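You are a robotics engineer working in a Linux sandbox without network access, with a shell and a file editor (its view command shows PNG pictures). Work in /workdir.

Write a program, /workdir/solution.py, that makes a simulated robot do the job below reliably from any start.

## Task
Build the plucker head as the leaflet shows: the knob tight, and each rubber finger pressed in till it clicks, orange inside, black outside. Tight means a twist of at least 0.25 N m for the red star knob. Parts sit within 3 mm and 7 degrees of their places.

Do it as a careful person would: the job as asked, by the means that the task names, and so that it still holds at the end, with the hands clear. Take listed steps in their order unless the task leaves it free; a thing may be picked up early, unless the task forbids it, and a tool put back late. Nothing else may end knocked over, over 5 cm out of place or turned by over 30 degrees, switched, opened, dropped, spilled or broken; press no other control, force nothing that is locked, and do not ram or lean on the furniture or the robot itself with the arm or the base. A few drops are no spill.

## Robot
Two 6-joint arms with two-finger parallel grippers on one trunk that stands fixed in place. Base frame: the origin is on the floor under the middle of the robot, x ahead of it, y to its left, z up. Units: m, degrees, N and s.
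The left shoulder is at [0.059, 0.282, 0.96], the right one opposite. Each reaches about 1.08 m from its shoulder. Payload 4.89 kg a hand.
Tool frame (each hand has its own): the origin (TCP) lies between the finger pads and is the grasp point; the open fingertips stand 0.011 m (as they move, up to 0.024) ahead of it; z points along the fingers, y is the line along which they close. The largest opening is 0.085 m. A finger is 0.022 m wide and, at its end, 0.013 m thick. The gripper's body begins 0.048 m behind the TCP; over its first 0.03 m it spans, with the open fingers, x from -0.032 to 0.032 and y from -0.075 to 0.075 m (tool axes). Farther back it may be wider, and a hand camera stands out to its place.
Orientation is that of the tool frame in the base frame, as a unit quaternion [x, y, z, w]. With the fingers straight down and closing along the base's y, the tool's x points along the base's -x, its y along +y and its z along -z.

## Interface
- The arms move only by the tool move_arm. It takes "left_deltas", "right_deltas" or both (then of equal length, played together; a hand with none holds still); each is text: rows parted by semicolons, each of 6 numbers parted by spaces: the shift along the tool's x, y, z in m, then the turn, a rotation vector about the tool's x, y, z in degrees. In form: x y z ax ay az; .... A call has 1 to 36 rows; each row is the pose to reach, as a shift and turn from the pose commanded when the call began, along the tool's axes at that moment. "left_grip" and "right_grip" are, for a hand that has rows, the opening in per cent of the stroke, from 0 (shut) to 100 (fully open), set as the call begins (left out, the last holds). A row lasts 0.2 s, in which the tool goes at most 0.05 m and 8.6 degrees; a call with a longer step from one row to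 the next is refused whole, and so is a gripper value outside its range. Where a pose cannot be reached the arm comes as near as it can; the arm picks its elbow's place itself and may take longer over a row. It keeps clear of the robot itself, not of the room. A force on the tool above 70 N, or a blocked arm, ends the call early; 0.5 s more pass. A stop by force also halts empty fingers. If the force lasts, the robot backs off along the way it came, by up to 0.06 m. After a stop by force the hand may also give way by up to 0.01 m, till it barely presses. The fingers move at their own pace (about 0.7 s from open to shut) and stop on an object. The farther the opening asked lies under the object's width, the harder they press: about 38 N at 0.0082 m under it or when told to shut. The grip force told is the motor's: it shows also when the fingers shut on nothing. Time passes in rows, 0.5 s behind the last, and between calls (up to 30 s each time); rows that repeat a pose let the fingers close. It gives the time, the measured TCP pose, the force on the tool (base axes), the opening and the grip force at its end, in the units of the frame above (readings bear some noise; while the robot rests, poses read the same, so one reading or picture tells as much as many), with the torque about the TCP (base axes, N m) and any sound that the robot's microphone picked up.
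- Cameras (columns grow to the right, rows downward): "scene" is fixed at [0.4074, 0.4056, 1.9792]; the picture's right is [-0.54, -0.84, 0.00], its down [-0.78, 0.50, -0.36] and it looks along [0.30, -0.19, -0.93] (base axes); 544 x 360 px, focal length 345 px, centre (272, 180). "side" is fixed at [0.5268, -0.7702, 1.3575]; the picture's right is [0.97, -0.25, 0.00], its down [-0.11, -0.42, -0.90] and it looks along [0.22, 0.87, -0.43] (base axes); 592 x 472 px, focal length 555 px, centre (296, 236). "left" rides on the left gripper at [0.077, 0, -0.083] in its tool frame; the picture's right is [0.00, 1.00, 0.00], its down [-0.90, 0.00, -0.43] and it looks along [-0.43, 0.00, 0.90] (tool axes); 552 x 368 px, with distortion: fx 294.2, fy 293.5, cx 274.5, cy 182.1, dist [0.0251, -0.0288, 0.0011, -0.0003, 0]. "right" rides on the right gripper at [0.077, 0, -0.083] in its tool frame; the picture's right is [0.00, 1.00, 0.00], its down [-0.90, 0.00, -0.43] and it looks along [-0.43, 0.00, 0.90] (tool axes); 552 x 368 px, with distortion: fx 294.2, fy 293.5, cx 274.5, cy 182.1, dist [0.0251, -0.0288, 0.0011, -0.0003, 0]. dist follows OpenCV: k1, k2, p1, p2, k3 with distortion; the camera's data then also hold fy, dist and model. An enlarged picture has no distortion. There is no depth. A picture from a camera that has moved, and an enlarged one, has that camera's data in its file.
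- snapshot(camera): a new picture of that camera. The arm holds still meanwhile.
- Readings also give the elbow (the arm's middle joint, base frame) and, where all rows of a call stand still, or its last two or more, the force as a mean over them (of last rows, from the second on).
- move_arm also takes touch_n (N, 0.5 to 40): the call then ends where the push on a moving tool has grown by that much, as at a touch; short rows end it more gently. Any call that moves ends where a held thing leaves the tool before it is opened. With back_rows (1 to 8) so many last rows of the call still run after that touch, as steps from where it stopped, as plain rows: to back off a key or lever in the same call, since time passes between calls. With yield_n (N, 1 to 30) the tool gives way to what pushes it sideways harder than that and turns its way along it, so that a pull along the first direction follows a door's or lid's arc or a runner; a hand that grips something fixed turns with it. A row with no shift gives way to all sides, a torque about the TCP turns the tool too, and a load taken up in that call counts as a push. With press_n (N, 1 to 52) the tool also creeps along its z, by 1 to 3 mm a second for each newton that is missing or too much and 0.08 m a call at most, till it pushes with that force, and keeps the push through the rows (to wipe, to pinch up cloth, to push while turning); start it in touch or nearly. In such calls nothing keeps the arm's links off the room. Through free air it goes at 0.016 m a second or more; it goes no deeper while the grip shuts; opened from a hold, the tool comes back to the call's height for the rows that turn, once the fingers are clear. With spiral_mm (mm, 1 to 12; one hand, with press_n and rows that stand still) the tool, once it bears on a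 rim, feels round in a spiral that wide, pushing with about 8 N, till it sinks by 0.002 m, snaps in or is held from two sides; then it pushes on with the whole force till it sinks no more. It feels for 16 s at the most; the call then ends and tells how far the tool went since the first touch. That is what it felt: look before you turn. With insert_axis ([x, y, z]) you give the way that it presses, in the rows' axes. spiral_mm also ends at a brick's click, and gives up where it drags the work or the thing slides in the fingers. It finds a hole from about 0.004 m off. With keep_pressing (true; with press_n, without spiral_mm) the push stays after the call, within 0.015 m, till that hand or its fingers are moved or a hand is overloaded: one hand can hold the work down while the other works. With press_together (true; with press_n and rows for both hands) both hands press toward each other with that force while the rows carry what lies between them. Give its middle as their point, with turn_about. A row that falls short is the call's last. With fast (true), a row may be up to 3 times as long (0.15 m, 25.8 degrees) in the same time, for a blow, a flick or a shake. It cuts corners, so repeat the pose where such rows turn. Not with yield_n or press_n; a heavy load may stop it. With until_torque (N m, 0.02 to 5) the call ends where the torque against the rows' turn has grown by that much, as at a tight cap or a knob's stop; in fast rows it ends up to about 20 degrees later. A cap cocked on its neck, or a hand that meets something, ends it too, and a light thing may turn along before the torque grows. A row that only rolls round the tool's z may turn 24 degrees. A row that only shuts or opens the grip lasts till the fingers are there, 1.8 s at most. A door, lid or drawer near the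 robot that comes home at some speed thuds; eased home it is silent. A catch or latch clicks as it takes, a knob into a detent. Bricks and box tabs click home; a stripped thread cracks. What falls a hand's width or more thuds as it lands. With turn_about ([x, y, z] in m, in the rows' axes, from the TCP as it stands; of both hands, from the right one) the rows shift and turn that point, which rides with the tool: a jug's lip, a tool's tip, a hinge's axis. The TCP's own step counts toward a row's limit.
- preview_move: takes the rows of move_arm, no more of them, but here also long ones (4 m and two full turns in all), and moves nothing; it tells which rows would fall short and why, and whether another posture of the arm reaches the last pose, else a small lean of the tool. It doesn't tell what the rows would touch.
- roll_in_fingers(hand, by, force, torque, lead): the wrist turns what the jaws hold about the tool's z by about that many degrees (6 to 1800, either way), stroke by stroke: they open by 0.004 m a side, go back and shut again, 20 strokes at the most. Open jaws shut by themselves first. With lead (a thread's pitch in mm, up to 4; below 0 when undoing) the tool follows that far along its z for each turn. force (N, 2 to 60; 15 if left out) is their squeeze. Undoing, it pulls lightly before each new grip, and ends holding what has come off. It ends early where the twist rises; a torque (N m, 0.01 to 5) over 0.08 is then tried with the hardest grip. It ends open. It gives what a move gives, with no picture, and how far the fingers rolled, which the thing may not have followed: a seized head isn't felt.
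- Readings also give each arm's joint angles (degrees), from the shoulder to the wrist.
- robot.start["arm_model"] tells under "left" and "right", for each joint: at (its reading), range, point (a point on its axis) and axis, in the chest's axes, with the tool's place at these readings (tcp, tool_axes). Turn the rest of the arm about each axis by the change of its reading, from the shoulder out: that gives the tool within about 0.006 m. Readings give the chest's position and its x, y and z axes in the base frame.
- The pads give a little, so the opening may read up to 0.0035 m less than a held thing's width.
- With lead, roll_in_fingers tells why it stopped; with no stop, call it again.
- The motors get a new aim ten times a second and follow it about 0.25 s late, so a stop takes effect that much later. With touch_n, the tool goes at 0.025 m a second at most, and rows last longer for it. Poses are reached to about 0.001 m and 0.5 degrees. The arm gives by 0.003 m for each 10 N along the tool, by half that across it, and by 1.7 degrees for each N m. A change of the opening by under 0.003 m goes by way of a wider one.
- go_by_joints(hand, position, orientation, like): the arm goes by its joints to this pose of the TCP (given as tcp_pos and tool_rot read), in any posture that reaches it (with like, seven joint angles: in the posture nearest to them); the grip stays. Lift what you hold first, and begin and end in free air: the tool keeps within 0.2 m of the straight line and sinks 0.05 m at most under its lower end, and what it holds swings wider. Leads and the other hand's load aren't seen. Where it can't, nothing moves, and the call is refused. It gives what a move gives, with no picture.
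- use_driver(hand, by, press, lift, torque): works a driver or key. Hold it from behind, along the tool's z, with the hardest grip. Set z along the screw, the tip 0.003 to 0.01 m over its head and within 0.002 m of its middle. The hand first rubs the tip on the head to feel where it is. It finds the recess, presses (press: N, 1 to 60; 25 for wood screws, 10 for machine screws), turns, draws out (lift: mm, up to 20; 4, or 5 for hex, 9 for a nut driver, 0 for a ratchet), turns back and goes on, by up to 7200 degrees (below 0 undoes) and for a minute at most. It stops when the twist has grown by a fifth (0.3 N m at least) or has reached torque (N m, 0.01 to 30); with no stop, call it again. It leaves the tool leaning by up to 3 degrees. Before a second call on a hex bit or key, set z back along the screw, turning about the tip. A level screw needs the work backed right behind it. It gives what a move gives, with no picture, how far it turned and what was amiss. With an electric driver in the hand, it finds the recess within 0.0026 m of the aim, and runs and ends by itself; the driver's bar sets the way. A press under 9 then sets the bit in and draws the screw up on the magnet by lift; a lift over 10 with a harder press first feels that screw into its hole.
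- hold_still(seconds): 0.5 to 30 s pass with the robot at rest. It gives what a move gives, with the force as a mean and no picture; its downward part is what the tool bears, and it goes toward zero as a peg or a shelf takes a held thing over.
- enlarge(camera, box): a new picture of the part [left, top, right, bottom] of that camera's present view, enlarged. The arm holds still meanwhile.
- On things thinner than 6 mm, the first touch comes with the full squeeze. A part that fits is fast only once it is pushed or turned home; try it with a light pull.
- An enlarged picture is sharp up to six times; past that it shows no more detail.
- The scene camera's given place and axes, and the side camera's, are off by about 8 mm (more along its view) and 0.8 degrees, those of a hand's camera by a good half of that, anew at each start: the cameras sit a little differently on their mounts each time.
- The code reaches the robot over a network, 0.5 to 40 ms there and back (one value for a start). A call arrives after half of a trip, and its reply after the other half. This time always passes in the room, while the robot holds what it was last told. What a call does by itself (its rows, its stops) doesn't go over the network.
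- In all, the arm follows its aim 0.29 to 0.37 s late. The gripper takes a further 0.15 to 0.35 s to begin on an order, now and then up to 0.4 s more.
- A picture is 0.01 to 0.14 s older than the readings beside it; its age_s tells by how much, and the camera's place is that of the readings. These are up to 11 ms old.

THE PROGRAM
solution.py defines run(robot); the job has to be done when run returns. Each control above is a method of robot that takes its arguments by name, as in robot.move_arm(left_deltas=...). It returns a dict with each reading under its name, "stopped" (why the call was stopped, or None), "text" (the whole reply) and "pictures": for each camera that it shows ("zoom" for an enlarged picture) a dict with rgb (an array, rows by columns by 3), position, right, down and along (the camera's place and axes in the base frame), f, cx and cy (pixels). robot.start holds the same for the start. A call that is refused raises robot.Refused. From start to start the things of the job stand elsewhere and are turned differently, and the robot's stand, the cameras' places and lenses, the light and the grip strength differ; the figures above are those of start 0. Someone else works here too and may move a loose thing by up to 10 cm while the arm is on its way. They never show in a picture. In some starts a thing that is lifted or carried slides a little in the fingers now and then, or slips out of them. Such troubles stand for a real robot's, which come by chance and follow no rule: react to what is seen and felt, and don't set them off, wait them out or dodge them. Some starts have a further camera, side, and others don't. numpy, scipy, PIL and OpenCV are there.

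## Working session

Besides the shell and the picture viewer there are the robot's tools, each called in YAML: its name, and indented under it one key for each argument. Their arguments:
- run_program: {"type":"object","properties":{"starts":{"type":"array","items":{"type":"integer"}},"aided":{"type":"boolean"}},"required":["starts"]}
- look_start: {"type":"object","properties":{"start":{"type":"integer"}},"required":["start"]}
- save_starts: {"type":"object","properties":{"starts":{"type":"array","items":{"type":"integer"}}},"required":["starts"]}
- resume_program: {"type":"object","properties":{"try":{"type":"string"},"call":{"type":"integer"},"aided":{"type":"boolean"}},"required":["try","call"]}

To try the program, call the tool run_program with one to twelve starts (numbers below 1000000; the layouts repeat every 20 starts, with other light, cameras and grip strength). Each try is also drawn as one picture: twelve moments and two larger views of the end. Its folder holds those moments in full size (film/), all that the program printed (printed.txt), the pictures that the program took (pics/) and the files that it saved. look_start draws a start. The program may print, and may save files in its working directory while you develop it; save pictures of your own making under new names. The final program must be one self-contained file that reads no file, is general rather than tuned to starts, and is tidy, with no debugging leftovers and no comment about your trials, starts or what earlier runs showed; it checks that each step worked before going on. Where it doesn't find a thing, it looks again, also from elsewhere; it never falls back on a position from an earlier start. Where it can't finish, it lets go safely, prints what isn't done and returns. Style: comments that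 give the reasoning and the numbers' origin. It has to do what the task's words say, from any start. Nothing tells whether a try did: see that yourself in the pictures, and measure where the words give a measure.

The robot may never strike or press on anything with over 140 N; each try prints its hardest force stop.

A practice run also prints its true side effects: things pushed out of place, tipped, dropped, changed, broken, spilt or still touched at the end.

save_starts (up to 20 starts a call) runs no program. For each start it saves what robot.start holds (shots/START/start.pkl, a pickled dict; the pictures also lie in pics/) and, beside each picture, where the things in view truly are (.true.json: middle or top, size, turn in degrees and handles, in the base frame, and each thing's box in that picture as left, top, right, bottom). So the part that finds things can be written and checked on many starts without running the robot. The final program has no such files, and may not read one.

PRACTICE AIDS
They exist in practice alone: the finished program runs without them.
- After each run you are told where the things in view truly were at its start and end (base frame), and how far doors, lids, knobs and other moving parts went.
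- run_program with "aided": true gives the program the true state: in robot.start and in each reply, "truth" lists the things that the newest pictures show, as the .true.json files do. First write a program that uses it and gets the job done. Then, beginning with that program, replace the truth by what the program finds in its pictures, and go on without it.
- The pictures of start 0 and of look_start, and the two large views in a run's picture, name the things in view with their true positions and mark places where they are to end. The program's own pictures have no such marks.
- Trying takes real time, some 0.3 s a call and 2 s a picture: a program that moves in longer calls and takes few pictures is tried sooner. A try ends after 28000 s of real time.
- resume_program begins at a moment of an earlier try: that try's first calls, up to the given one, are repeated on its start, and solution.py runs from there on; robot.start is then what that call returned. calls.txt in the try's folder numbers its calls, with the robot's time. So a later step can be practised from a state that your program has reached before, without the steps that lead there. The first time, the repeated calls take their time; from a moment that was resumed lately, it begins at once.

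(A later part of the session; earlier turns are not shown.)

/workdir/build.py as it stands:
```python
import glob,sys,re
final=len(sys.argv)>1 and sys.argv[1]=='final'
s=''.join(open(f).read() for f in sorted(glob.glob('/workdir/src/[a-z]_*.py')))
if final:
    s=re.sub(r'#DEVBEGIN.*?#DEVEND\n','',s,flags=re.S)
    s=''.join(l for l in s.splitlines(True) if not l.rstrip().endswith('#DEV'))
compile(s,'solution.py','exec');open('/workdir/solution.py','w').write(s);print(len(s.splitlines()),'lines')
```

View /workdir/pics/a.png

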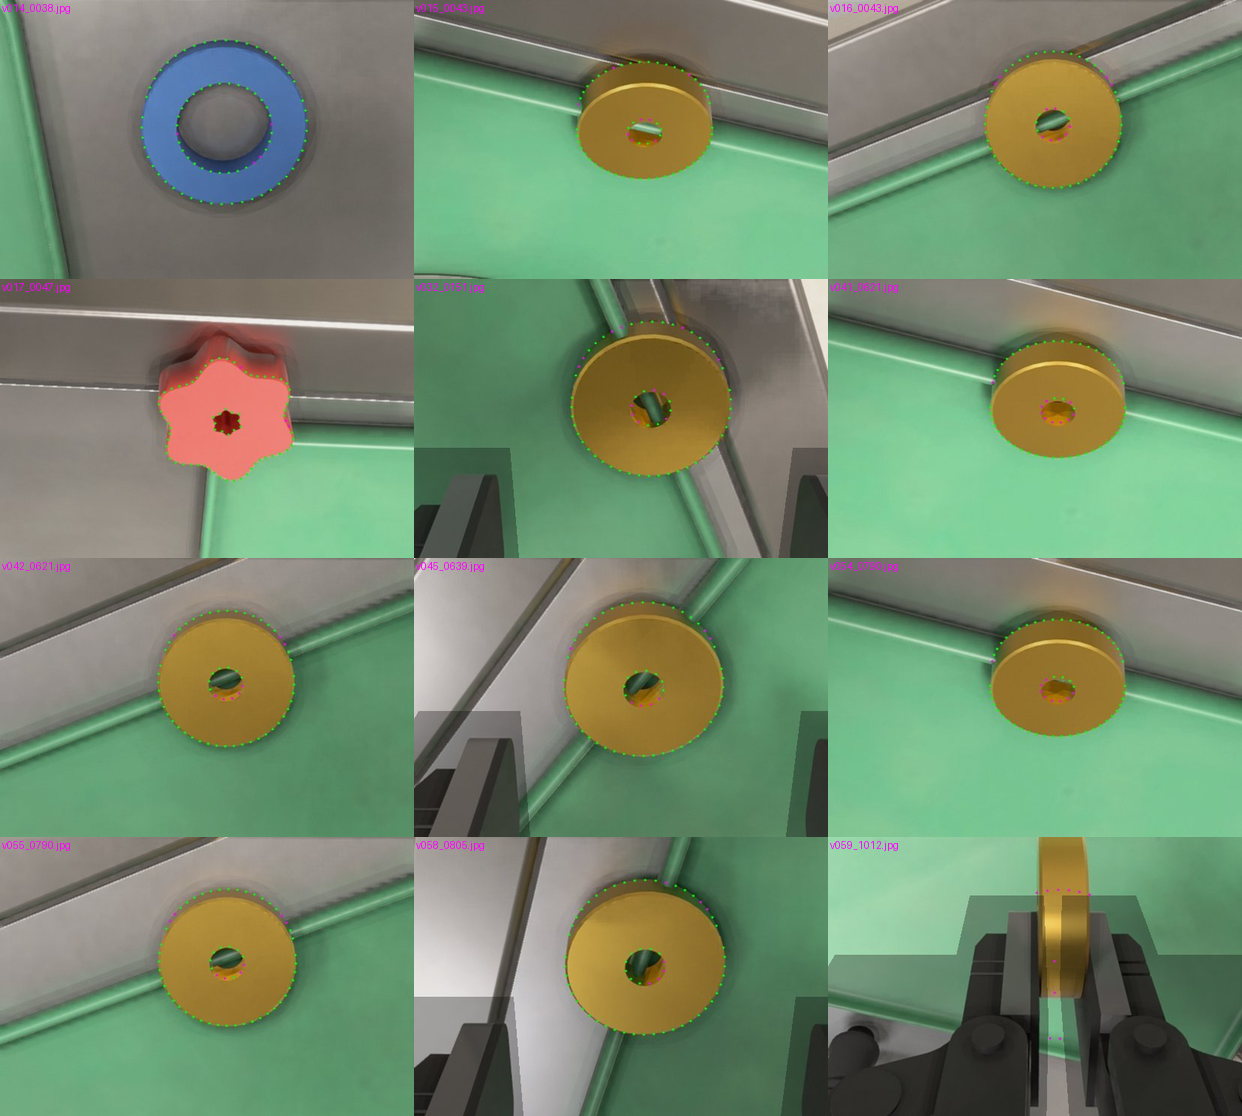

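```bash
cd /workdir; ls -la dev/ex*.py exp/; for f in dev/ex*.py; do echo "== $f"; head -c 1500 $f; done | head -220; ls -d runs/0[23]*start19 runs/0[23]*start[357]9
```

```text
-rw-r--r-- 1 agent agent 1303 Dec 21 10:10 dev/ex1.py
-rw-r--r-- 1 agent agent 1487 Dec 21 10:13 dev/ex2.py
-rw-r--r-- 1 agent agent 1352 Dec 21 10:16 dev/ex3.py
-rw-r--r-- 1 agent agent 1204 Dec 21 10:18 dev/ex4.py
-rw-r--r-- 1 agent agent  919 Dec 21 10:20 dev/ex5.py
-rw-r--r-- 1 agent agent 1092 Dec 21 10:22 dev/ex6.py
-rw-r--r-- 1 agent agent 1530 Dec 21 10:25 dev/ex7.py
-rw-r--r-- 1 agent agent 1806 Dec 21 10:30 dev/ex8.py
-rw-r--r-- 1 agent agent 1948 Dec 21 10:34 dev/ex9.py

exp/:
total 24
drwxr-xr-x  2 agent agent 4096 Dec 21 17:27 .
drwxr-xr-x 15 agent agent 4096 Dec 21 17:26 ..
-rw-r--r--  1 agent agent 2220 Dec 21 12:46 base.py
-rw-r--r--  1 agent agent 1505 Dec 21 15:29 faults.py
-rw-r--r--  1 agent agent 1037 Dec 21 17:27 shift.py
-rw-r--r--  1 agent agent  980 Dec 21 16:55 torque.py
== dev/ex1.py
def run(robot):
    st={'r':robot.start};L=Arm(robot,'left',st);Rr=Arm(robot,'right',st)
    t=time.time()
    r=L.go(L.p+[0,0,0.03]); print(r['text'],list(r.get('pictures',{})),time.time()-t); print([k for k in r])
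    t=time.time();r=L.look(); print(r['text'],list(r.get('pictures',{})),time.time()-t); print([k for k in r])
    hub=np.array(find(robot,'hub')[0]['centre'])
    for pitch,d in ((-25.5,0.22),(20,0.22),(50,0.22)):
        R=down(0,pitch)
        r=L.go(aim(hub+[0,0,0.02],d,R),R,hold=2); print(r['left_tcp_pos'],aim(hub+[0,0,0.02],d,R),r['left_tool_rot'],Rot.from_matrix(R).as_quat())
        L.look()
        robot.enlarge(camera='left',box=[184,122,368,245])
    L.go([0.6,0.2,1.1],down())
    for n in ('knob','washer','ring','plate'):
        c=np.array(find(robot,n)[0]['centre'])
        for pitch,d in ((-25.5,0.22),(20,0.22)):
            R=down(0,pitch)
            r=L.go(aim(c,d,R),R,hold=2)
            if n=='plate': L.look()
            robot.enlarge(camera='left',box=[214,142,337,224] if n!='plate' else [184,122,368,245])
    L.go([0.55,0.3,1.15],down())
    for c in ([0.642,-0.347,0.888],[0.762,-0.25,0.894]):
        R=down(0,50 if c[0]<0.7 else 20)
        Rr.go(aim(c,0.24,R),R,hold=2)
        Rr.look()
        robot.enlarge(camera='right',box=[164,102,388,265])
== dev/ex2.py
def run(robot):
    st={'r':robot.start};L=Arm(robot,'left',st);Rr=Arm(robot,'right',st)
    c=np.array(find(robot,'plate')[0]['centre'])
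    for yaw,pitch,d in ((0,0,0.25),(80,-10,0.25),(-80,-10,0.25),(0,30,0.25),(0,-20,0.32),(50,20,0.22),(-50,20,0.3)):
        R=down(yaw,pitch);p=aim(c,d,R)
        print(reach('left',p,R))
        r=L.go(p,R,hold=2);print(np.round(L.p-p,4),r['left_joint angles'])
        L.look()
        robot.enlarge(camera='left',box=[92,61,460,306])
    robot.enlarge(camera='left',box=[0,0,552,368])
    robot.enlarge(camera='left',box=[150,80,242,141])
    robot.enlarge(camera='left',box=[280,180,372,241])
    hub=np.array(find(robot,'hub')[0]['centre'])
    L.go([0.65,0.2,1.1],down())
    for yaw,pitch,d in ((0,-20,0.25),(-45,10,0.25),(-80,30,0.25),(0,40,0.25),(45,10,0.25)):
        R=down(yaw,pitch);p=aim(hub,d,R)
        print(reach('left',p,R))
        r=L.go(p,R,hold=2);print(np.round(L.p-p,4),r['left_joint angles'])
        robot.enlarge(camera='left',box=[138,92,414,276])
    for yaw,pitch,d in ((0,55,0.22),):
        R=down(yaw,pitch);p=aim([0.632,-0.079,0.888],d,R)
        L.go([0.5,0,1.1],R)
        r=L.go(p,R,hold=2);print(np.round(L.p-p,4),r['left_joint angles'])
        robot.enlarge(camera='left',box=[160,105,394,261])
        robot.enlarge(camera='left',box=[230,115,322,176])
    L.go([0.45,0.2,1.15],down())
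    for g in (100,60,40,20,0):
        r=L.go(L.p,grip=g,hold=6);print(r['left_opening'],r['left_grip_force']);L.look()
== dev/ex3.py
def run(robot):
    st={'r':robot.start};L=Arm(robot,'left',st);Rr=Arm(robot,'right',st)
    H=np.array([0.73,0.0733]);Ro=down(55,35)
    Rr.go(aim([*H,0.92],0.36,Ro),Ro)
    def obs(): robot.enlarge(camera='right',box=[206,120,346,213])
    def pick(xy,z,R,g):
        L.go([*xy,0.98],R,grip=g);fine(L,[*xy,z+0.03],R,tag='fine');L.go([*xy,z],R,step=0.01,touch_n=8);say(L,'down')
        grip(L,0);say(L,'shut');L.go([*xy,1.02],R);say(L,'up');robot.hold_still(seconds=1);L.look()
    R=down(0)
    pick([0.687,0.46],0.867,R,85)
    L.go([*H,1.02],R);fine(L,[*H,0.97],R,tag='fine');L.go([*H,0.89],R,step=0.01,touch_n=5);say(L,'ring down');obs();L.look()
    grip(L,80);L.go([*H,1.02],R);obs()
    R=down(20.08)
    pick([0.8319,0.37495],0.884,R,75)
    R=down(-3)
    L.go([*H,1.02],R);fine(L,[*H,0.975],R,tag='fine');L.look();obs();L.go([*H,0.92],R,step=0.005,touch_n=8);say(L,'plate down');obs();L.look()
    grip(L,80);L.go([*H,1.02],R);obs()
    R=down(0)
    pick([0.628,0.368],0.865,R,65)
    L.go([*H,1.02],R);fine(L,[*H,0.972],R,tag='fine');L.look();obs();L.go([*H,0.935],R,step=0.005,touch_n=5);say(L,'washer down');obs();L.look()
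    grip(L,70);L.go([*H,1.02],R);obs()
    R=down(-8)
    pick([0.653,0.226],0.868,R,70)
    robot.enlarge(camera='left',box=[206,180,346,273])
    L.go([*H,1.02],R);fine(L,[*H,0.972],R,tag='fine');L.look();obs()
== dev/ex4.py
def run(robot):
    st={'r':robot.start};L=Arm(robot,'left',st);Rr=Arm(robot,'right',st)
    R=down(0);L.go([0.73,0.07,1.02],R)
    cp=L.p.copy();cR=L.R.copy();log=[]
    def mv(tag,d,n=1,hold=0,**kw):
        nonlocal cp
        d=np.array(d,float)
        L.call([np.r_[cR.T@d*(k+1)/n,0,0,0] for k in range(n)]+[np.r_[cR.T@d,0,0,0]]*hold,**kw);cp=cp+d
        w=Rot.from_matrix(L.R@np.diag([-1.,1,-1])).as_euler('xyz',degrees=True)
        log.append(f"{tag} {d*1e3} t {st['r']['time_s']} {np.round((L.p-cp)*1e3,1)} {np.round(w,1)} {st['r']['left_joint angles']}")
    for k in range(3): mv('still',[0,0,0])
    robot.hold_still(seconds=2);mv('still',[0,0,0])
    for k in range(5): mv('x',[0.0003,0,0])
    for k in range(5): mv('x',[-0.0003,0,0])
    for k in range(5): mv('y',[0,0.0003,0])
    for k in range(5): mv('y',[0,-0.0003,0])
    for k in range(4): mv('z',[0,0,-0.003])
    for k in range(4): mv('z',[0,0,0.003])
    for k in range(3): mv('z',[0,0,-0.02],2); mv('z',[0,0,0.02],2)
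    for k in range(2): mv('zh',[0,0,-0.02],2,4); mv('zh',[0,0,0.02],2,4)
    for k in range(2): mv('zt',[0,0,-0.02],4,touch_n=10); mv('zt',[0,0,0.02],4,touch_n=10)
    open('log.txt','w').write('\n'.join(log))
== dev/ex5.py
def run(robot):
    st={'r':robot.start};L=Arm(robot,'left',st);Rr=Arm(robot,'right',st)
    R=down(0);L.go(aim([0.832,0.375,0.858],0.2,R),R,hold=3)
    cp=L.p.copy();cR=L.R.copy();log=[]
    def mv(d,w=(0,0,0),n=1,hold=1,**kw):
        nonlocal cp,cR
        d=np.array(d,float);w=np.array(w,float)
        r=L.call([np.r_[cR.T@d,w]*(k+1)/n for k in range(n)]+[np.r_[cR.T@d,w]]*hold,**kw);cp=cp+d;cR=cR@Rot.from_rotvec(w,degrees=True).as_matrix()
        z=robot.enlarge(camera='left',box=[92,61,460,306])['pictures']['zoom']
        log.append((cp.copy(),cR.copy(),L.p,L.R,z,r['left_joint angles']))
    mv([0,0,0])
    for k in range(8): mv([0.0003,0,0])
    for k in range(8): mv([-0.0003,0,0])
    for k in range(5): mv([0,0,-0.003])
    for k in range(6): mv([0,0,0],[0.15,0,0])
    for k in range(6): mv([0,0,0],[0,0.15,0])
    for k in range(6): mv([0,0,0],[0,0,0.15])
    pickle.dump(log,open('log.pkl','wb'))
== dev/ex6.py
def run(robot):
    st={'r':robot.start};L=Arm(robot,'left',st);Rr=Arm(robot,'right',st)
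    H=np.array([0.73,0.0733])
    def obs(): robot.enlarge(camera='right',box=[206,130,346,223])
    def pick(xy,z,R,g,zs=1.02):
        L.go([*xy,zs],R,grip=g);fine(L,[*xy,z+0.03],R,n=2);L.go([*xy,z],R,step=0.01,touch_n=8);say(L,'down')
        grip(L,0);say(L,'shut');L.go([*xy,zs],R);say(L,'up');L.look()
    R=down(0)
    say(L,'begin')
    L.go([*H,1.02],R);fine(L,[*H,0.969],R);say(L,'over')
    L.call([np.zeros(6)]*3,press_n=8,spiral_mm=4);say(L,'spiral');obs()
    L.go([*L.p[:2],0.935],R,step=0.005,touch_n=5);say(L,'washer down');obs()
    grip(L,60);L.go([*H,1.02],R);obs()
    R=down(-38)
    pick([0.653,0.226],0.872,R,70)
    robot.enlarge(camera='left',box=[206,150,346,243])
    R=down(0)
    L.go([*H,1.02],R);fine(L,[*H,0.972],R);say(L,'over');obs()
    L.call([np.zeros(6)]*3,press_n=8,spiral_mm=4);say(L,'spiral');obs()
    do(L,'roll_in_fingers',hand='left',by=720,lead=1.25,torque=0.3);obs()
    do(L,'roll_in_fingers',hand='left',by=1800,lead=1.25,torque=0.3);obs()
    L.look()
== dev/ex7.py
def run(robot):
    st={'r':robot.start};L=Arm(robot,'left',st);Rr=Arm(robot,'right',st)
    LOG(robot.start['text'][-600:])
    H=np.array([0.73,0.0733])
    def obs(): robot.enlarge(camera='right',box=[156,110,396,270])
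    do(L,'hold_still',seconds=0.5)
    L.go(L.p,down(-90),turn=8);L.go(L.p,down(0),turn=8)
    grip(L,0);say(L,'shut')
    L.call([[0,0,0,0,0,2*k] for k in range(1,16)],until_torque=0.35);say(L,'twist')
    do(L,'hold_still',seconds=0.5)
    L.call([[0,0,0,0,0,1*k] for k in range(1,3)]);say(L,'twist')
    do(L,'hold_still',seconds=0.5)
    grip(L,70);L.go([*H,1.08],down(0))
    def hole(k,inner):
        a=np.radians(-93+(90*k if inner else 22.5+45*k));return H+(0.0459 if inner else 0.0768)*np.array([np.cos(a),np.sin(a)])
    def one(xy,z0,R,h,Ri,zg):
        L.go([*xy,1.08],R,grip=45);fine(L,[*xy,z0+0.125],R,n=2);L.go([*xy,z0+zg],R,step=0.015,touch_n=8);say(L,'down');L.look();e=L.p-[*xy,z0]
        grip(L,0);say(L,'shut');L.look();L.go([*xy,1.09],R);say(L,'up');L.look()
        e=Ri@R.T@e
        L.go([*h,1.09],Ri);fine(L,np.r_[h,0.906]+e,Ri);say(L,'over');LOG(np.r_[h,0.903]+e);obs();L.look()
        L.call([np.zeros(6)]*3,press_n=25,spiral_mm=3,insert_axis=list(L.R.T@[0,0,-1]));say(L,'spiral');obs();L.look()
        L.call([np.r_[L.R.T@[0,0,0.002],0,0,0]]*3);say(L,'pull')
        L.go(L.p-[0,0,0.002]);say(L,'back')
        grip(L,35);L.go(L.p+[0,0,0.08]);obs()
    one([0.772,-0.075],0.84,down(0),hole(0,1),down(0),0.09)
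    one([0.709,-0.076],0.84,down(0,25== dev/ex8.py
def run(robot):
    st={'r':robot.start};L=Arm(robot,'left',st);Rr=Arm(robot,'right',st)
    H=np.array([0.73,0.0733]);say(L,'begin')
    Rr.go([0.5,-0.4,1.15],down(0,20))
    def hole(k,inner):
        a=np.radians(-93+(90*k if inner else 22.5+45*k));return H+(0.0459 if inner else 0.0768)*np.array([np.cos(a),np.sin(a)])
    def one(xy,z0,R,h,Ri,zg,off=(0,0),press=25):
        L.go([*xy,1.06],R,grip=45);fine(L,[*xy,z0+0.135],R,n=2);L.go([*xy,z0+zg],R,step=0.015,touch_n=8);say(L,'down');e=L.p-[*xy,z0]
        grip(L,0);say(L,'shut');L.go([*xy,1.05],R);say(L,'up')
        e=Ri@R.T@e
        L.go([*h,1.09],Ri);fine(L,np.r_[h+off,0.907]+e,Ri);say(L,'over');LOG(np.r_[h,0.903]+e);L.look();robot.enlarge(camera='left',box=[166,100,386,340])
        L.call([np.zeros(6)]*3,press_n=press,spiral_mm=4,insert_axis=list(L.R.T@[0,0,-1]));say(L,'spiral');L.look()
        L.call([np.r_[L.R.T@[0,0,0.003],0,0,0]]*3);say(L,'pull')
        L.go(L.p-[0,0,0.002]);say(L,'back')
        grip(L,35);L.go(L.p+[0,0,0.06]);L.look()
    one([0.772,-0.075],0.84,down(-35,30),hole(1,1),down(-25,30),0.085)
    one([0.709,-0.076],0.84,down(-35,30),hole(1,0),down(-25,30),0.085,off=(0.002,-0.0015))
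    one([0.632,-0.079],0.84,down(-35,0),hole(7,0),down(-25,0),0.085,off=(-0.0025,0.0),press=12)
    one([0.637,-0.243],0.84,down(-45,40),hole(5,0),down(-25,40),0.085,off=(0,0.0))
    L.go([0.6,0.1,1.1],down(0));L.go([0.55,0.15,1.12],down(0),hold=2,grip=100)
    Ro=down(90,64);Rr.go([0.5,-0.3,1.2],down(45,40));Rr.go(aim(== dev/ex9.py
import json
def run(robot):
    st={'r':robot.start};L=Arm(robot,'left',st);Rr=Arm(robot,'right',st)
    out=[];truth={}
    def note(r):
        for t in r.get('truth',[]): truth[(t['name'],tuple(np.round(t['centre'],2)))]=t
    note(robot.start)
    def view(a,tag,t,dist,slant,az,half=None):
        for sl in range(slant,70,5):
            R=down(az,sl-25.5);p=aim(t,dist,R)
            if reach(a.side,p,R)[0]<0.8: break
        a.go(p,R,step=0.049,turn=8.5,hold=1)
        if half is None: r=a.look();pic=r['pictures'][a.side]
        else:
            h=min(half/dist*294,180);r=robot.enlarge(camera=a.side,box=[int(274-1.5*h),int(182-h),int(274+1.5*h),int(182+h)]);pic=r['pictures']['zoom']
        note(r);out.append((tag,a.side,pic,a.p,a.R))
    Rr.go([0.45,-0.45,1.15],down(0))
    for y,sl,az,d in ((0.55,25,0,0.4),(0.3,25,0,0.4),(0.05,25,-10,0.4),(-0.05,48,-30,0.4),(0.15,48,0,0.4),(0.35,48,0,0.4)): view(L,'survey',[0.78,y,0.84],d,sl,az)
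    c=find(robot,'plate')[0]['centre']
    for sl,az in ((55,0),(25,60),(15,0),(25,-60)): view(L,'plate',c,0.26,sl,az,0.105)
    for n in ('ring','washer','knob'):
        c=find(robot,n)[0]['centre']
        for sl,az in ((45,0),(20,0)): view(L,n,c,0.25,sl,az,0.04)
    c=np.array(find(robot,'hub')[0]['centre'])
    for sl,az in ((15,-20),(50,-50),(50,10)): view(L,'hub',c-[0,0,0.02],0.28,sl,az,0.1)
    L.go([0.45,0.6,1.15],down(0))
runs/020_start59
runs/021_start59
runs/022_start59
runs/023_start59
runs/024_start19
runs/025_start19
runs/026_start59
runs/027_start59
runs/028_start59
runs/029_start59
runs/030_start59
runs/031_start59
runs/032_start59
runs/033_start59
runs/034_start19
runs/034_start59
runs/035_start19
runs/036_start19
runs/036_start39
runs/036_start59
runs/036_start79
runs/038_start19
```

```bash
cd /workdir; cat exp/base.py; for r in 020_start59 021_start59 022_start59 023_start59 024_start19 025_start19 026_start59 027_start59 028_start59 029_start59 030_start59 031_start59 032_start59 033_start59; do echo "=== $r"; head -c 1100 runs/$r/printed.txt; echo; done | cut -c1-260 | head -190
```

```text
import numpy as np
from scipy.spatial.transform import Rotation
np.set_printoptions(precision=2,suppress=True,linewidth=200)
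class H:
    def __init__(s,robot,side='left'):
        s.r,s.side=robot,side;s.read(robot.start)
    def read(s,r,tag=''):
        s.rep=r;s.p=np.array(r[s.side+'_tcp_pos']);s.R=Rotation.from_quat(r[s.side+'_tool_rot']).as_matrix()
        s.F=np.array(r.get(s.side+'_mean force',r[s.side+'_wrist_force']))
        ex=[l for l in r['text'].split('\n') if l and not l.startswith(('left_','right_','time_s','chest ','pictures')) and 'joints allow' not in l]
        print(tag,np.round(s.p*1e3,1),'F',s.F,'T',r[s.side+'_torque'],'o',r[s.side+'_opening'],ex or '')
    def go(s,d=(0,0,0),rot=(0,0,0),n=2,tag='',still=2,**k):
        d=np.array(d)*1e-3@s.R;rot=np.array(rot,float)@s.R
        rows=[np.r_[d,rot]*min(1,(i+1)/n) for i in range(n+still)]
        s.read(s.r.move_arm(**{s.side+'_deltas':'; '.join(' '.join('%.5f'%v for v in r) for r in rows)},**k),tag)
    def to(s,p,R=None,tag='',**k):
        for _ in range(2):
            rot=np.zeros(3) if R is None else Rotation.from_matrix(R@s.R.T).as_rotvec(degrees=True)
            d=np.array(p,float)-s.p*1e3
            s.go(d,rot,n=int(max(np.linalg.norm(d)/30,np.linalg.norm(rot)/8))+1,tag=tag,still=1,**k)
def down(yaw): return Rotation.from_euler('z',yaw,degrees=True).as_matrix()@np.diag([-1.,1,-1])

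def hold_tray(r,n=50):
    z=np.array([.16,.62,-.77]);z/=np.linalg.norm(z);x=np.array([-.16,-.62,0.]);x-=z*(x@z);x/=np.linalg.norm(x);R=np.array([x,np.cross(z,x),z]).T
    R=R@Rotation.from_euler('z',-45,degrees=True).as_matrix()
    import io,contextlib
    with contextlib.redirect_stdout(io.StringIO()):
        r.to((680,185,1050),R,right_grip=0)
        r.to((780,270,1000),R)
        r.to((780,270,873),R)
    r.go(tag='press',still=12,press_n=n,keep_pressing=True,insert_axis=(np.array([0,0,-1.])@r.R).tolist())
def rows(h,steps,tag='',**k):
    """steps: list of (d mm, rot deg) in base axes, relative to the commanded pose at call start"""
    rr=[np.r_[np.array(d)*1e-3@h.R,np.array(a,float)@h.R] for d,a in steps]
    h.read(h.r.move_arm(**{h.side+'_deltas':'; '.join(' '.join('%.5f'%v for v in r) for r in rr)},**k),tag)
=== 020_start59
 [650.3 343.5 894. ] F [-0.09 -0.1  -0.14] T [-0.01, 0.01, 0.01] o 0.0 
[[-0.13 -0.99  0.03]
 [-0.99  0.13  0.01]
 [-0.02 -0.02 -1.  ]]
up3 [650.  343.5 897.3] F [0.06 0.03 0.29] T [-0.01, 0.0, -0.01] o 0.0 
tilt [653.  343.4 896.7] F [ 0.3  -0.36 -0.17] T [0.01, 0.04, 0.04] o 0.0 
tilt [656.6 343.1 896.6] F [ 0.04 -0.09 -0.29] T [-0.02, 0.0, 0.06] o 0.0 
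tilt [659.8 343.1 895.7] F [-0.13  0.03  0.36] T [0.02, 0.02, -0.05] o 0.0 
tilt [662.5 343.3 895.8] F [-0.09  0.09  0.08] T [0.01, 0.04, 0.0] o 0.0 
tilt [666.5 343.6 894.2] F [-0.33  0.17 -0.1 ] T [0.02, 0.02, -0.03] o 0.0 
tilt [669.1 343.7 892.4] F [-0.25  0.06  0.15] T [-0.02, -0.02, 0.01] o 0.0 
up10 [669.2 343.5 902.6] F [ 0.01  0.07 -0.06] T [-0.02, 0.02, 0.03] o 0.0 
back [649.2 343.4 906.9] F [ 0.23  0.01 -0.04] T [0.01, 0.04, -0.01] o 0.0 
up10 [649.5 343.3 916.8] F [ 0.13 -0.01  0.23] T [0.01, 0.02, 0.01] o 0.0 

=== 021_start59
 [650.3 343.5 894. ] F [-0.09 -0.1  -0.14] T [-0.01, 0.01, 0.01] o 0.0 
 [647.5 340.7 899.7] F [0.2 0.1 0.7] T [-0.01, 0.0, -0.01] o 0.0512 
 [647.5 340.8 899.6] F [-0.2 -0.6  0.1] T [0.0, 0.01, -0.01] o 0.0512 
 [648.4 341.1 869.4] F [ 0.4  0.7 -0.2] T [0.04, 0.02, 0.0] o 0.0512 
 [648.5 340.9 869.5] F [-0.4 -0.1  1.4] T [0.02, 0.02, 0.0] o 0.0512 
shut [648.2 340.9 869.5] F [0.11 0.08 0.31] T [-0.01, 0.01, -0.02] o 0.036 
up3 [647.9 340.9 871.2] F [ 0.16  0.09 -3.23] T [0.01, 0.11, 0.0] o 0.036 
tilt [649.8 341.  872.5] F [ 1.24 -0.47 -1.28] T [0.01, -0.49, 0.01] o 0.036 
tilt [651.1 340.9 872.4] F [-0.46  0.08 -0.89] T [-0.01, -0.52, 0.01] o 0.0363 
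tilt [653.6 340.8 877.6] F [-2.24 -0.03 13.14] T [-0.01, 0.02, -0.03] o 0.0 ['heard: thud', 'stopped in row 4 (left hand): the held thing left the tool; the commanded pose is now the measured one']
tilt [655.  340.7 877. ] F [0.56 0.37 2.79] T [-0.01, 0.0, 0.04] o 0.0 ['heard: thud, thud']
tilt [656.8 340.8 876.7] F [0.13 0.67 3.53] T [0.02, 0.01, 0.01] o 0.0 
tilt [657.5 340.8 876.2] F [0.35 0.03 3.11] T [-0.01, -0.02, 0.0] o 0.0 
up1
=== 022_start59
 [650.3 343.5 894. ] F [-0.09 -0.1  -0.14] T [-0.01, 0.01, 0.01] o 0.0 
 [647.4 340.4 900.1] F [0.2 0.1 0.7] T [-0.01, 0.0, -0.01] o 0.0512 
 [648.4 341.4 900. ] F [-0.7 -0.2  0.3] T [-0.02, 0.02, 0.04] o 0.0512 
 [647.1 341.5 868.7] F [ 0.9  0.6 -0.1] T [-0.02, -0.01, -0.01] o 0.0512 
 [648.1 340.5 868.8] F [0.4 0.2 0.2] T [0.02, 0.0, 0.0] o 0.0512 
shut [648.2 340.6 869. ] F [ 0.11 -0.12  0.22] T [0.0, -0.01, 0.02] o 0.0362 
up2 [648.7 340.6 870.6] F [ 0.27  0.02 -3.32] T [-0.04, 0.1, -0.01] o 0.0362 
twist 3 [648.5 340.2 870.5] F [ 0.13 -0.5  -3.42] T [0.02, 0.04, -0.16] o 0.0362 
twist 3 [648.1 340.1 870.2] F [-0.05 -0.33 -3.25] T [0.02, 0.08, -0.07] o 0.0362 
twist -6 [648.5 340.6 870.3] F [ 0.31  0.15 -2.99] T [-0.01, 0.13, 0.09] o 0.0362 
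twist -3 [648.7 340.8 870.5] F [ 0.21  0.39 -3.17] T [0.02, 0.01, 0.14] o 0.0362 
twist -3 [648.9 340.2 870.6] F [ 0.33  0.36 -2.62] T [0.01, 0.02, 0.12] o 0.0362 
twist 6 [648.6 340.1 870.7] F [ 0.2  -0.41 -2.99] T [0.02, 0.03, -0.09] o 0.0362 
twist 6 [648.6 340.3 870.8] F [ 0.26 -0.37 -2.76] T [0.0, 0.04, -0.04] o 0.0362 
twist -12 [648.6 
=== 023_start59
 [650.3 343.5 894. ] F [-0.09 -0.1  -0.14] T [-0.01, 0.01, 0.01] o 0.0 
 [ 450.2 -550.  1150.3] F [-0.05 -0.1  -0.15] T [0.03, -0.01, -0.01] o 0.0851 
 [647.5 340.7 899.7] F [0.2 0.1 0.7] T [-0.01, 0.0, -0.01] o 0.0512 
 [647.5 340.8 899.6] F [-0.2 -0.6  0.1] T [0.0, 0.01, -0.01] o 0.0512 
 [648.3 341.  869.1] F [ 0.4  0.7 -0.2] T [0.04, 0.02, 0.0] o 0.0512 
 [648.4 340.9 869.2] F [-0.4 -0.1  1.4] T [0.02, 0.02, 0.0] o 0.0512 
shut [648.4 340.8 870. ] F [ 0.2  -0.1   0.02] T [0.0, -0.02, 0.02] o 0.0362 
[[-0.   -1.    0.  ]
 [-0.94  0.    0.34]
 [-0.34  0.   -0.94]]
 [ 739.7  100.2 1100.5] F [0.1 0.2 0.9] T [0.01, -0.03, -0.04] o 0.0001 
 [ 739.4  100.1 1099.4] F [0.1 0.  0.1] T [-0.01, 0.03, 0.0] o 0.0001 
 [ 739.1  214.6 1000.1] F [0.1 0.5 0.1] T [-0.03, 0.03, 0.0] o 0.0001 
 [ 740.9  214.9 1000.5] F [0.1 0.5 0.1] T [0.0, 0.0, 0.02] o 0.0001 
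 [741.1 214.2 874.6] F [-0.4 -0.4  0.4] T [0.03, -0.01, -0.02] o 0.0001 
 [740.  215.1 874.5] F [ 0.1 -0.2  0. ] T [0.04, -0.04, 0.02] o 0.0001 
press [740.2 215.  869.8] F [-2.5  -1.88 17.59] T [-0.13, 0.2, -0.02] o 0.0001 
up2 [648.3 340.8 8
=== 024_start19
the washer part left the left hand

=== 025_start19
 [653.6 342.5 872.5] F [ 2.9   0.92 -6.05] T [0.04, -0.06, -0.02] o 0.036 
 [765.3 266.9 870.1] F [-5.77 -2.63 35.18] T [0.11, 0.06, 0.04] o 0.0 
[[-0.51 -0.86  0.04]
 [-0.86  0.51  0.02]
 [-0.03 -0.02 -1.  ]]
open [654.5 342.9 871.8] F [-0.16  0.07 -0.19] T [-0.03, -0.01, -0.02] o 0.0515 
 [647.2 342.1 875.3] F [ 0.1 -0.4 -0.1] T [-0.01, 0.02, 0.02] o 0.0515 
 [647.4 341.  871.1] F [-0.9 -0.3 -0.6] T [-0.01, -0.01, 0.01] o 0.0515 
down [647.4 340.9 864.1] F [-0.85  0.43  2.82] T [-0.03, 0.0, -0.01] o 0.0515 ["stopped in row 8 (left hand): the force on the tool changed by as much as was asked; the commanded pose now lies on the row's line, as far along as the tool got"]
up [647.6 341.  866.7] F [0.08 0.21 0.29] T [0.03, -0.03, -0.01] o 0.0515 
shut [651.  338.9 867.9] F [ 8.86 -5.56  0.99] T [-0.08, -0.06, -0.02] o 0.0361 
press [765.2 266.8 869.9] F [-7.55 -2.98 49.52] T [0.13, 0.05, 0.0] o 0.0 
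up1 [651.  339.  867.9] F [10.71 -5.71 -1.72] T [-0.1, -0.14, -0.01] o 0.0361 
up1 [651.  339.  867.9] F [13.56 -4.91 -5.  ] T [-0.08, -0.18, -0.01] o 0.0361 
up1 [651.  338.9 868. ] F [13.3
=== 026_start59
 [650.3 343.5 894. ] F [-0.09 -0.1  -0.14] T [-0.01, 0.01, 0.01] o 0.0 
 [ 450.2 -550.  1150.3] F [-0.05 -0.1  -0.15] T [0.03, -0.01, -0.01] o 0.0851 
 [647.4 340.4 900.1] F [0.2 0.1 0.7] T [-0.01, 0.0, -0.01] o 0.0512 
 [648.4 341.4 900. ] F [-0.7 -0.2  0.3] T [-0.02, 0.02, 0.04] o 0.0512 
[[ 0.55 -0.82  0.16]
 [-0.7  -0.35  0.62]
 [-0.45 -0.45 -0.77]]
 [ 679.   185.1 1051. ] F [-0.8 -0.1  0.4] T [0.01, -0.02, 0.01] o 0.0 
 [ 680.6  184.8 1049.8] F [ 0.   0.1 -0.2] T [0.03, -0.04, 0.0] o 0.0 
 [780.5 270.5 999.8] F [ 0.3 -0.3 -0.6] T [-0.01, 0.02, 0.01] o 0.0 
 [779.6 269.5 999.8] F [0.4 0.2 0.2] T [0.05, 0.0, -0.01] o 0.0 
 [780.6 270.3 873.2] F [-0.4  0.5  0.6] T [-0.03, 0.02, 0.05] o 0.0 
 [779.6 270.2 873.2] F [-0.2  0.4 -0.2] T [0.0, -0.02, 0.01] o 0.0 
press [779.  269.9 869.8] F [-7.53 -3.65 38.45] T [0.07, 0.1, -0.05] o 0.0 
 [648. 341. 867.] F [ 0.2 -0.5  0.2] T [0.02, 0.0, -0.01] o 0.0512 
 [647.9 340.5 867.1] F [-0.3  0.4  0.7] T [0.02, -0.01, 0.02] o 0.0512 
shut [648.3 340.6 867.1] F [ 0.8  -1.74  0.14] T [-0.02, -0.1, 0.02] o 0.0362 
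42.9
up1 [648.3 340.6 867.1] F [ 4.
=== 027_start59
 [650.3 343.5 894. ] F [-0.09 -0.1  -0.14] T [-0.01, 0.01, 0.01] o 0.0 
 [ 450.2 -550.  1150.3] F [-0.05 -0.1  -0.15] T [0.03, -0.01, -0.01] o 0.0851 
 [647.4 340.4 900.1] F [0.2 0.1 0.7] T [-0.01, 0.0, -0.01] o 0.0512 
 [648.4 341.4 900. ] F [-0.7 -0.2  0.3] T [-0.02, 0.02, 0.04] o 0.0512 
press [779.5 269.9 869.7] F [-5.82 -2.77 38.41] T [0.1, 0.02, -0.05] o 0.0 
 [647.4 340.9 866.9] F [ 0.2 -0.5  0.2] T [0.02, 0.0, -0.01] o 0.0512 
 [648.3 340.6 867. ] F [ 0.5 -0.3  0.6] T [0.0, 0.01, -0.01] o 0.0512 
shut [648.4 341.3 867.2] F [ 0.52  1.44 -0.03] T [0.07, -0.15, 0.01] o 0.0361 
up [648.4 341.3 867.3] F [ 2.55  2.02 -8.98] T [0.07, -0.21, 0.02] o 0.0361 
twist 2 [648.4 340.9 867.4] F [ 2.82  1.89 -7.63] T [0.02, 0.03, -0.33] o 0.0361 
twist 2 [648.4 340.9 867.6] F [ 2.74 -0.67 -6.59] T [0.01, -0.04, -0.32] o 0.0361 
twist 2 [648.3 340.9 867.5] F [ 2.38 -0.48 -6.55] T [0.0, 0.01, -0.26] o 0.0356 
twist 2 [648.3 341.  867.7] F [ 2.37 -0.53 -6.48] T [-0.02, -0.07, -0.22] o 0.0356 
twist 2 [648.3 341.2 867.9] F [ 0.99 -1.87 -7.93] T [-0.02, -0.03, 0.01] o 0.0352 
twist 2 [648.5 341.3 
=== 028_start59
 [650.3 343.5 894. ] F [-0.09 -0.1  -0.14] T [-0.01, 0.01, 0.01] o 0.0 
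 [ 450.2 -550.  1150.3] F [-0.05 -0.1  -0.15] T [0.03, -0.01, -0.01] o 0.0851 
 [647.5 340.7 899.7] F [0.2 0.1 0.7] T [-0.01, 0.0, -0.01] o 0.0512 
 [647.5 340.8 899.6] F [-0.2 -0.6  0.1] T [0.0, 0.01, -0.01] o 0.0512 
press [779.  270.2 869.9] F [-6.12 -2.88 38.29] T [0.07, 0.08, -0.07] o 0.0 
 [648.5 340.5 867.3] F [-0.4  0.4  0.9] T [0.0, -0.02, -0.02] o 0.0512 
 [648.6 340.8 867. ] F [-1.1  0.4  0.1] T [0.01, 0.0, -0.01] o 0.0512 
shut [648.5 341.3 867.2] F [0.49 1.6  0.02] T [0.03, 0.03, 0.02] o 0.0359 
up [648.5 341.3 867.2] F [ 2.48  2.01 -4.97] T [0.03, -0.01, 0.0] o 0.0359 
rock -1 [648.2 341.3 867.3] F [ 4.51  2.04 -5.35] T [0.02, 0.24, -0.03] o 0.0359 
rock -1 [648.  341.4 867.4] F [ 5.89  2.13 -5.  ] T [0.03, 0.29, -0.03] o 0.0359 
rock -1 [647.6 341.5 867.7] F [ 2.59  2.05 -5.15] T [0.02, 0.37, -0.02] o 0.0359 
rock -1 [647.2 341.4 868. ] F [ 5.71  1.77 -4.67] T [0.06, 0.39, -0.04] o 0.0359 
rock -1 [646.8 341.2 868.4] F [ 4.93  1.49 -2.96] T [0.07, 0.47, 0.0] o 0.0365 
rock -1 [646.5 341.2 868.7] F 
=== 029_start59
 [650.3 343.5 894. ] F [-0.09 -0.1  -0.14] T [-0.01, 0.01, 0.01] o 0.0 
 [ 450.2 -550.  1150.3] F [-0.05 -0.1  -0.15] T [0.03, -0.01, -0.01] o 0.0851 
 [647.5 340.7 899.7] F [0.2 0.1 0.7] T [-0.01, 0.0, -0.01] o 0.0512 
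 [647.5 340.8 899.6] F [-0.2 -0.6  0.1] T [0.0, 0.01, -0.01] o 0.0512 
press [778.7 268.8 869.9] F [-6.47 -4.9  39.48] T [-0.03, 0.08, -0.05] o 0.0 
 [648.2 341.3 867.6] F [ 0.1  0.3 -0.7] T [0.0, -0.02, 0.01] o 0.0512 
 [648.4 341.  866.7] F [-0.3  0.4  0.7] T [0.02, -0.01, 0.02] o 0.0512 
shut [648.5 340.6 867. ] F [ 0.78 -1.65  0.2 ] T [-0.02, 0.06, 0.02] o 0.0362 
up [648.5 340.6 867. ] F [ 2.89 -2.49 -7.01] T [-0.07, -0.01, -0.02] o 0.0362 
across -2 [648.4 340.6 867. ] F [ 9.46 -2.81 -8.45] T [-0.01, 0.0, 0.02] o 0.0362 
across -2 [648.4 340.6 867. ] F [15.75 -2.83 -9.45] T [-0.08, -0.03, 0.0] o 0.0362 
across -2 [648.1 340.7 867.1] F [ 21.16  -3.13 -11.04] T [-0.05, -0.1, 0.0] o 0.0362 
across -2 [646.7 340.9 867.3] F [ 23.56  -1.65 -11.91] T [-0.04, -0.14, 0.04] o 0.0362 
across 4 [646.8 340.9 867.4] F [12.51 -0.21 -9.43] T [-0.02, -0.13, 0.07] o 0.0362 
acros
=== 030_start59
 [650.3 343.5 894. ] F [-0.09 -0.1  -0.14] T [-0.01, 0.01, 0.01] o 0.0 
 [ 450.2 -550.  1150.3] F [-0.05 -0.1  -0.15] T [0.03, -0.01, -0.01] o 0.0851 
 [619.3 341.1 900.5] F [0.2 0.1 0.7] T [-0.01, 0.0, -0.01] o 0.0 
 [620.1 341.1 899.3] F [0.1 0.  0.2] T [-0.01, -0.03, -0.01] o 0.0 
press [778.7 269.4 869.8] F [-7.67 -3.51 39.82] T [0.08, 0.12, -0.08] o 0.0001 
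 [617.4 339.4 882.5] F [ 0.8 -0.1 -0.5] T [-0.02, -0.04, -0.02] o 0.0 
 [618.  341.6 881.9] F [ 0.1  0.3 -0.1] T [-0.01, 0.01, 0.04] o 0.0 
down [618.6 341.7 879.1] F [ 0.05  0.08 -0.04] T [0.01, -0.01, 0.03] o 0.0 
down [618.3 341.3 877.3] F [-0.14 -0.19  0.  ] T [0.0, -0.01, -0.03] o 0.0 
down [618.  341.7 875.6] F [-0.09  0.5   2.21] T [0.02, -0.03, 0.01] o 0.0 
down [617.9 341.7 875.4] F [-1.67 -0.86  8.34] T [-0.01, -0.1, 0.01] o 0.0 
down [617.9 341.6 875.2] F [-3.04  1.   12.39] T [0.01, -0.1, 0.02] o 0.0 
down [618.  341.6 875.1] F [-5.38  1.14 19.11] T [0.02, -0.18, -0.01] o 0.0 
down [617.9 341.6 875. ] F [-6.36  1.62 23.79] T [0.06, -0.2, 0.04] o 0.0 
down [617.9 341.6 874.8] F [-7.35  1.39 27.75] T [0.05, -0.25, 0
=== 031_start59
 [650.3 343.5 894. ] F [-0.09 -0.1  -0.14] T [-0.01, 0.01, 0.01] o 0.0 
 [ 450.2 -550.  1150.3] F [-0.05 -0.1  -0.15] T [0.03, -0.01, -0.01] o 0.0851 
a [648.4 341.3 867.1] F [  2.06  -2.44 -12.92] T [-0.06, -0.22, 0.03] o 0.0359 
b [649.7 341.8 869.2] F [ -0.34   3.74 -14.94] T [0.09, -0.01, -0.03] o 0.0359 
a [649.6 340.5 866.9] F [  4.88  -1.65 -13.68] T [0.02, -0.11, -0.01] o 0.036 
b [649.9 340.4 868.7] F [  0.3    1.17 -14.41] T [0.01, 0.0, 0.0] o 0.036 
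a [649.6 341.4 867.3] F [  7.06   0.76 -12.03] T [0.0, -0.11, 0.01] o 0.0359 
b [649.9 341.1 868.6] F [  2.88   1.22 -13.69] T [0.03, -0.06, 0.02] o 0.0359 
a [653.3 340.3 868.7] F [ 18.16  -0.24 -14.3 ] T [-0.02, -0.23, 0.14] o 0.0116 
b [650.3 340.5 870. ] F [ 0.9   2.11 -0.01] T [0.1, 0.08, 0.15] o 0.0116 

=== 032_start59
 [650.3 343.5 894. ] F [-0.09 -0.1  -0.14] T [-0.01, 0.01, 0.01] o 0.0 
 [ 450.2 -550.  1150.3] F [-0.05 -0.1  -0.15] T [0.03, -0.01, -0.01] o 0.0851 
open [([0.648, 0.341, 0.849], [0.845, 0.854], 0, -150.0)]
a [648.8 341.4 867.2] F [ -3.18   1.84 -14.2 ] T [0.05, -0.16, 0.01] o 0.0359 
 [([0.649, 0.341, 0.849], [0.845, 0.854], 0, -150.0)]
b [650.7 341.9 868.4] F [ -0.02   4.25 -15.81] T [0.11, 0.0, 0.01] o 0.0359 
 [([0.65, 0.342, 0.851], [0.846, 0.855], 0, -150.0)]
c [650.5 341.7 869.1] F [ -0.45   3.99 -14.77] T [0.07, 0.04, 0.02] o 0.0359 
```

```bash
cd /workdir && ls && wc -l src/*.py && python3 build.py && ls runs | tail -8
```

```text
build.py
dev
exp
lf.sh
lg.sh
mont.py
pics
runs
shots
solution.py
src
src_v1
src_v2
src_v3
src_v4
src_v5
src_v6
start0
  191 src/a_shapes.py
  306 src/b_vision.py
  346 src/c_arm.py
  831 src/d_job.py
   25 src/z_dev.py
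 1699 total
1699 lines
042_start116
042_start117
043_start11
043_start13
043_start15
043_start19
043_start4
043_start8
```

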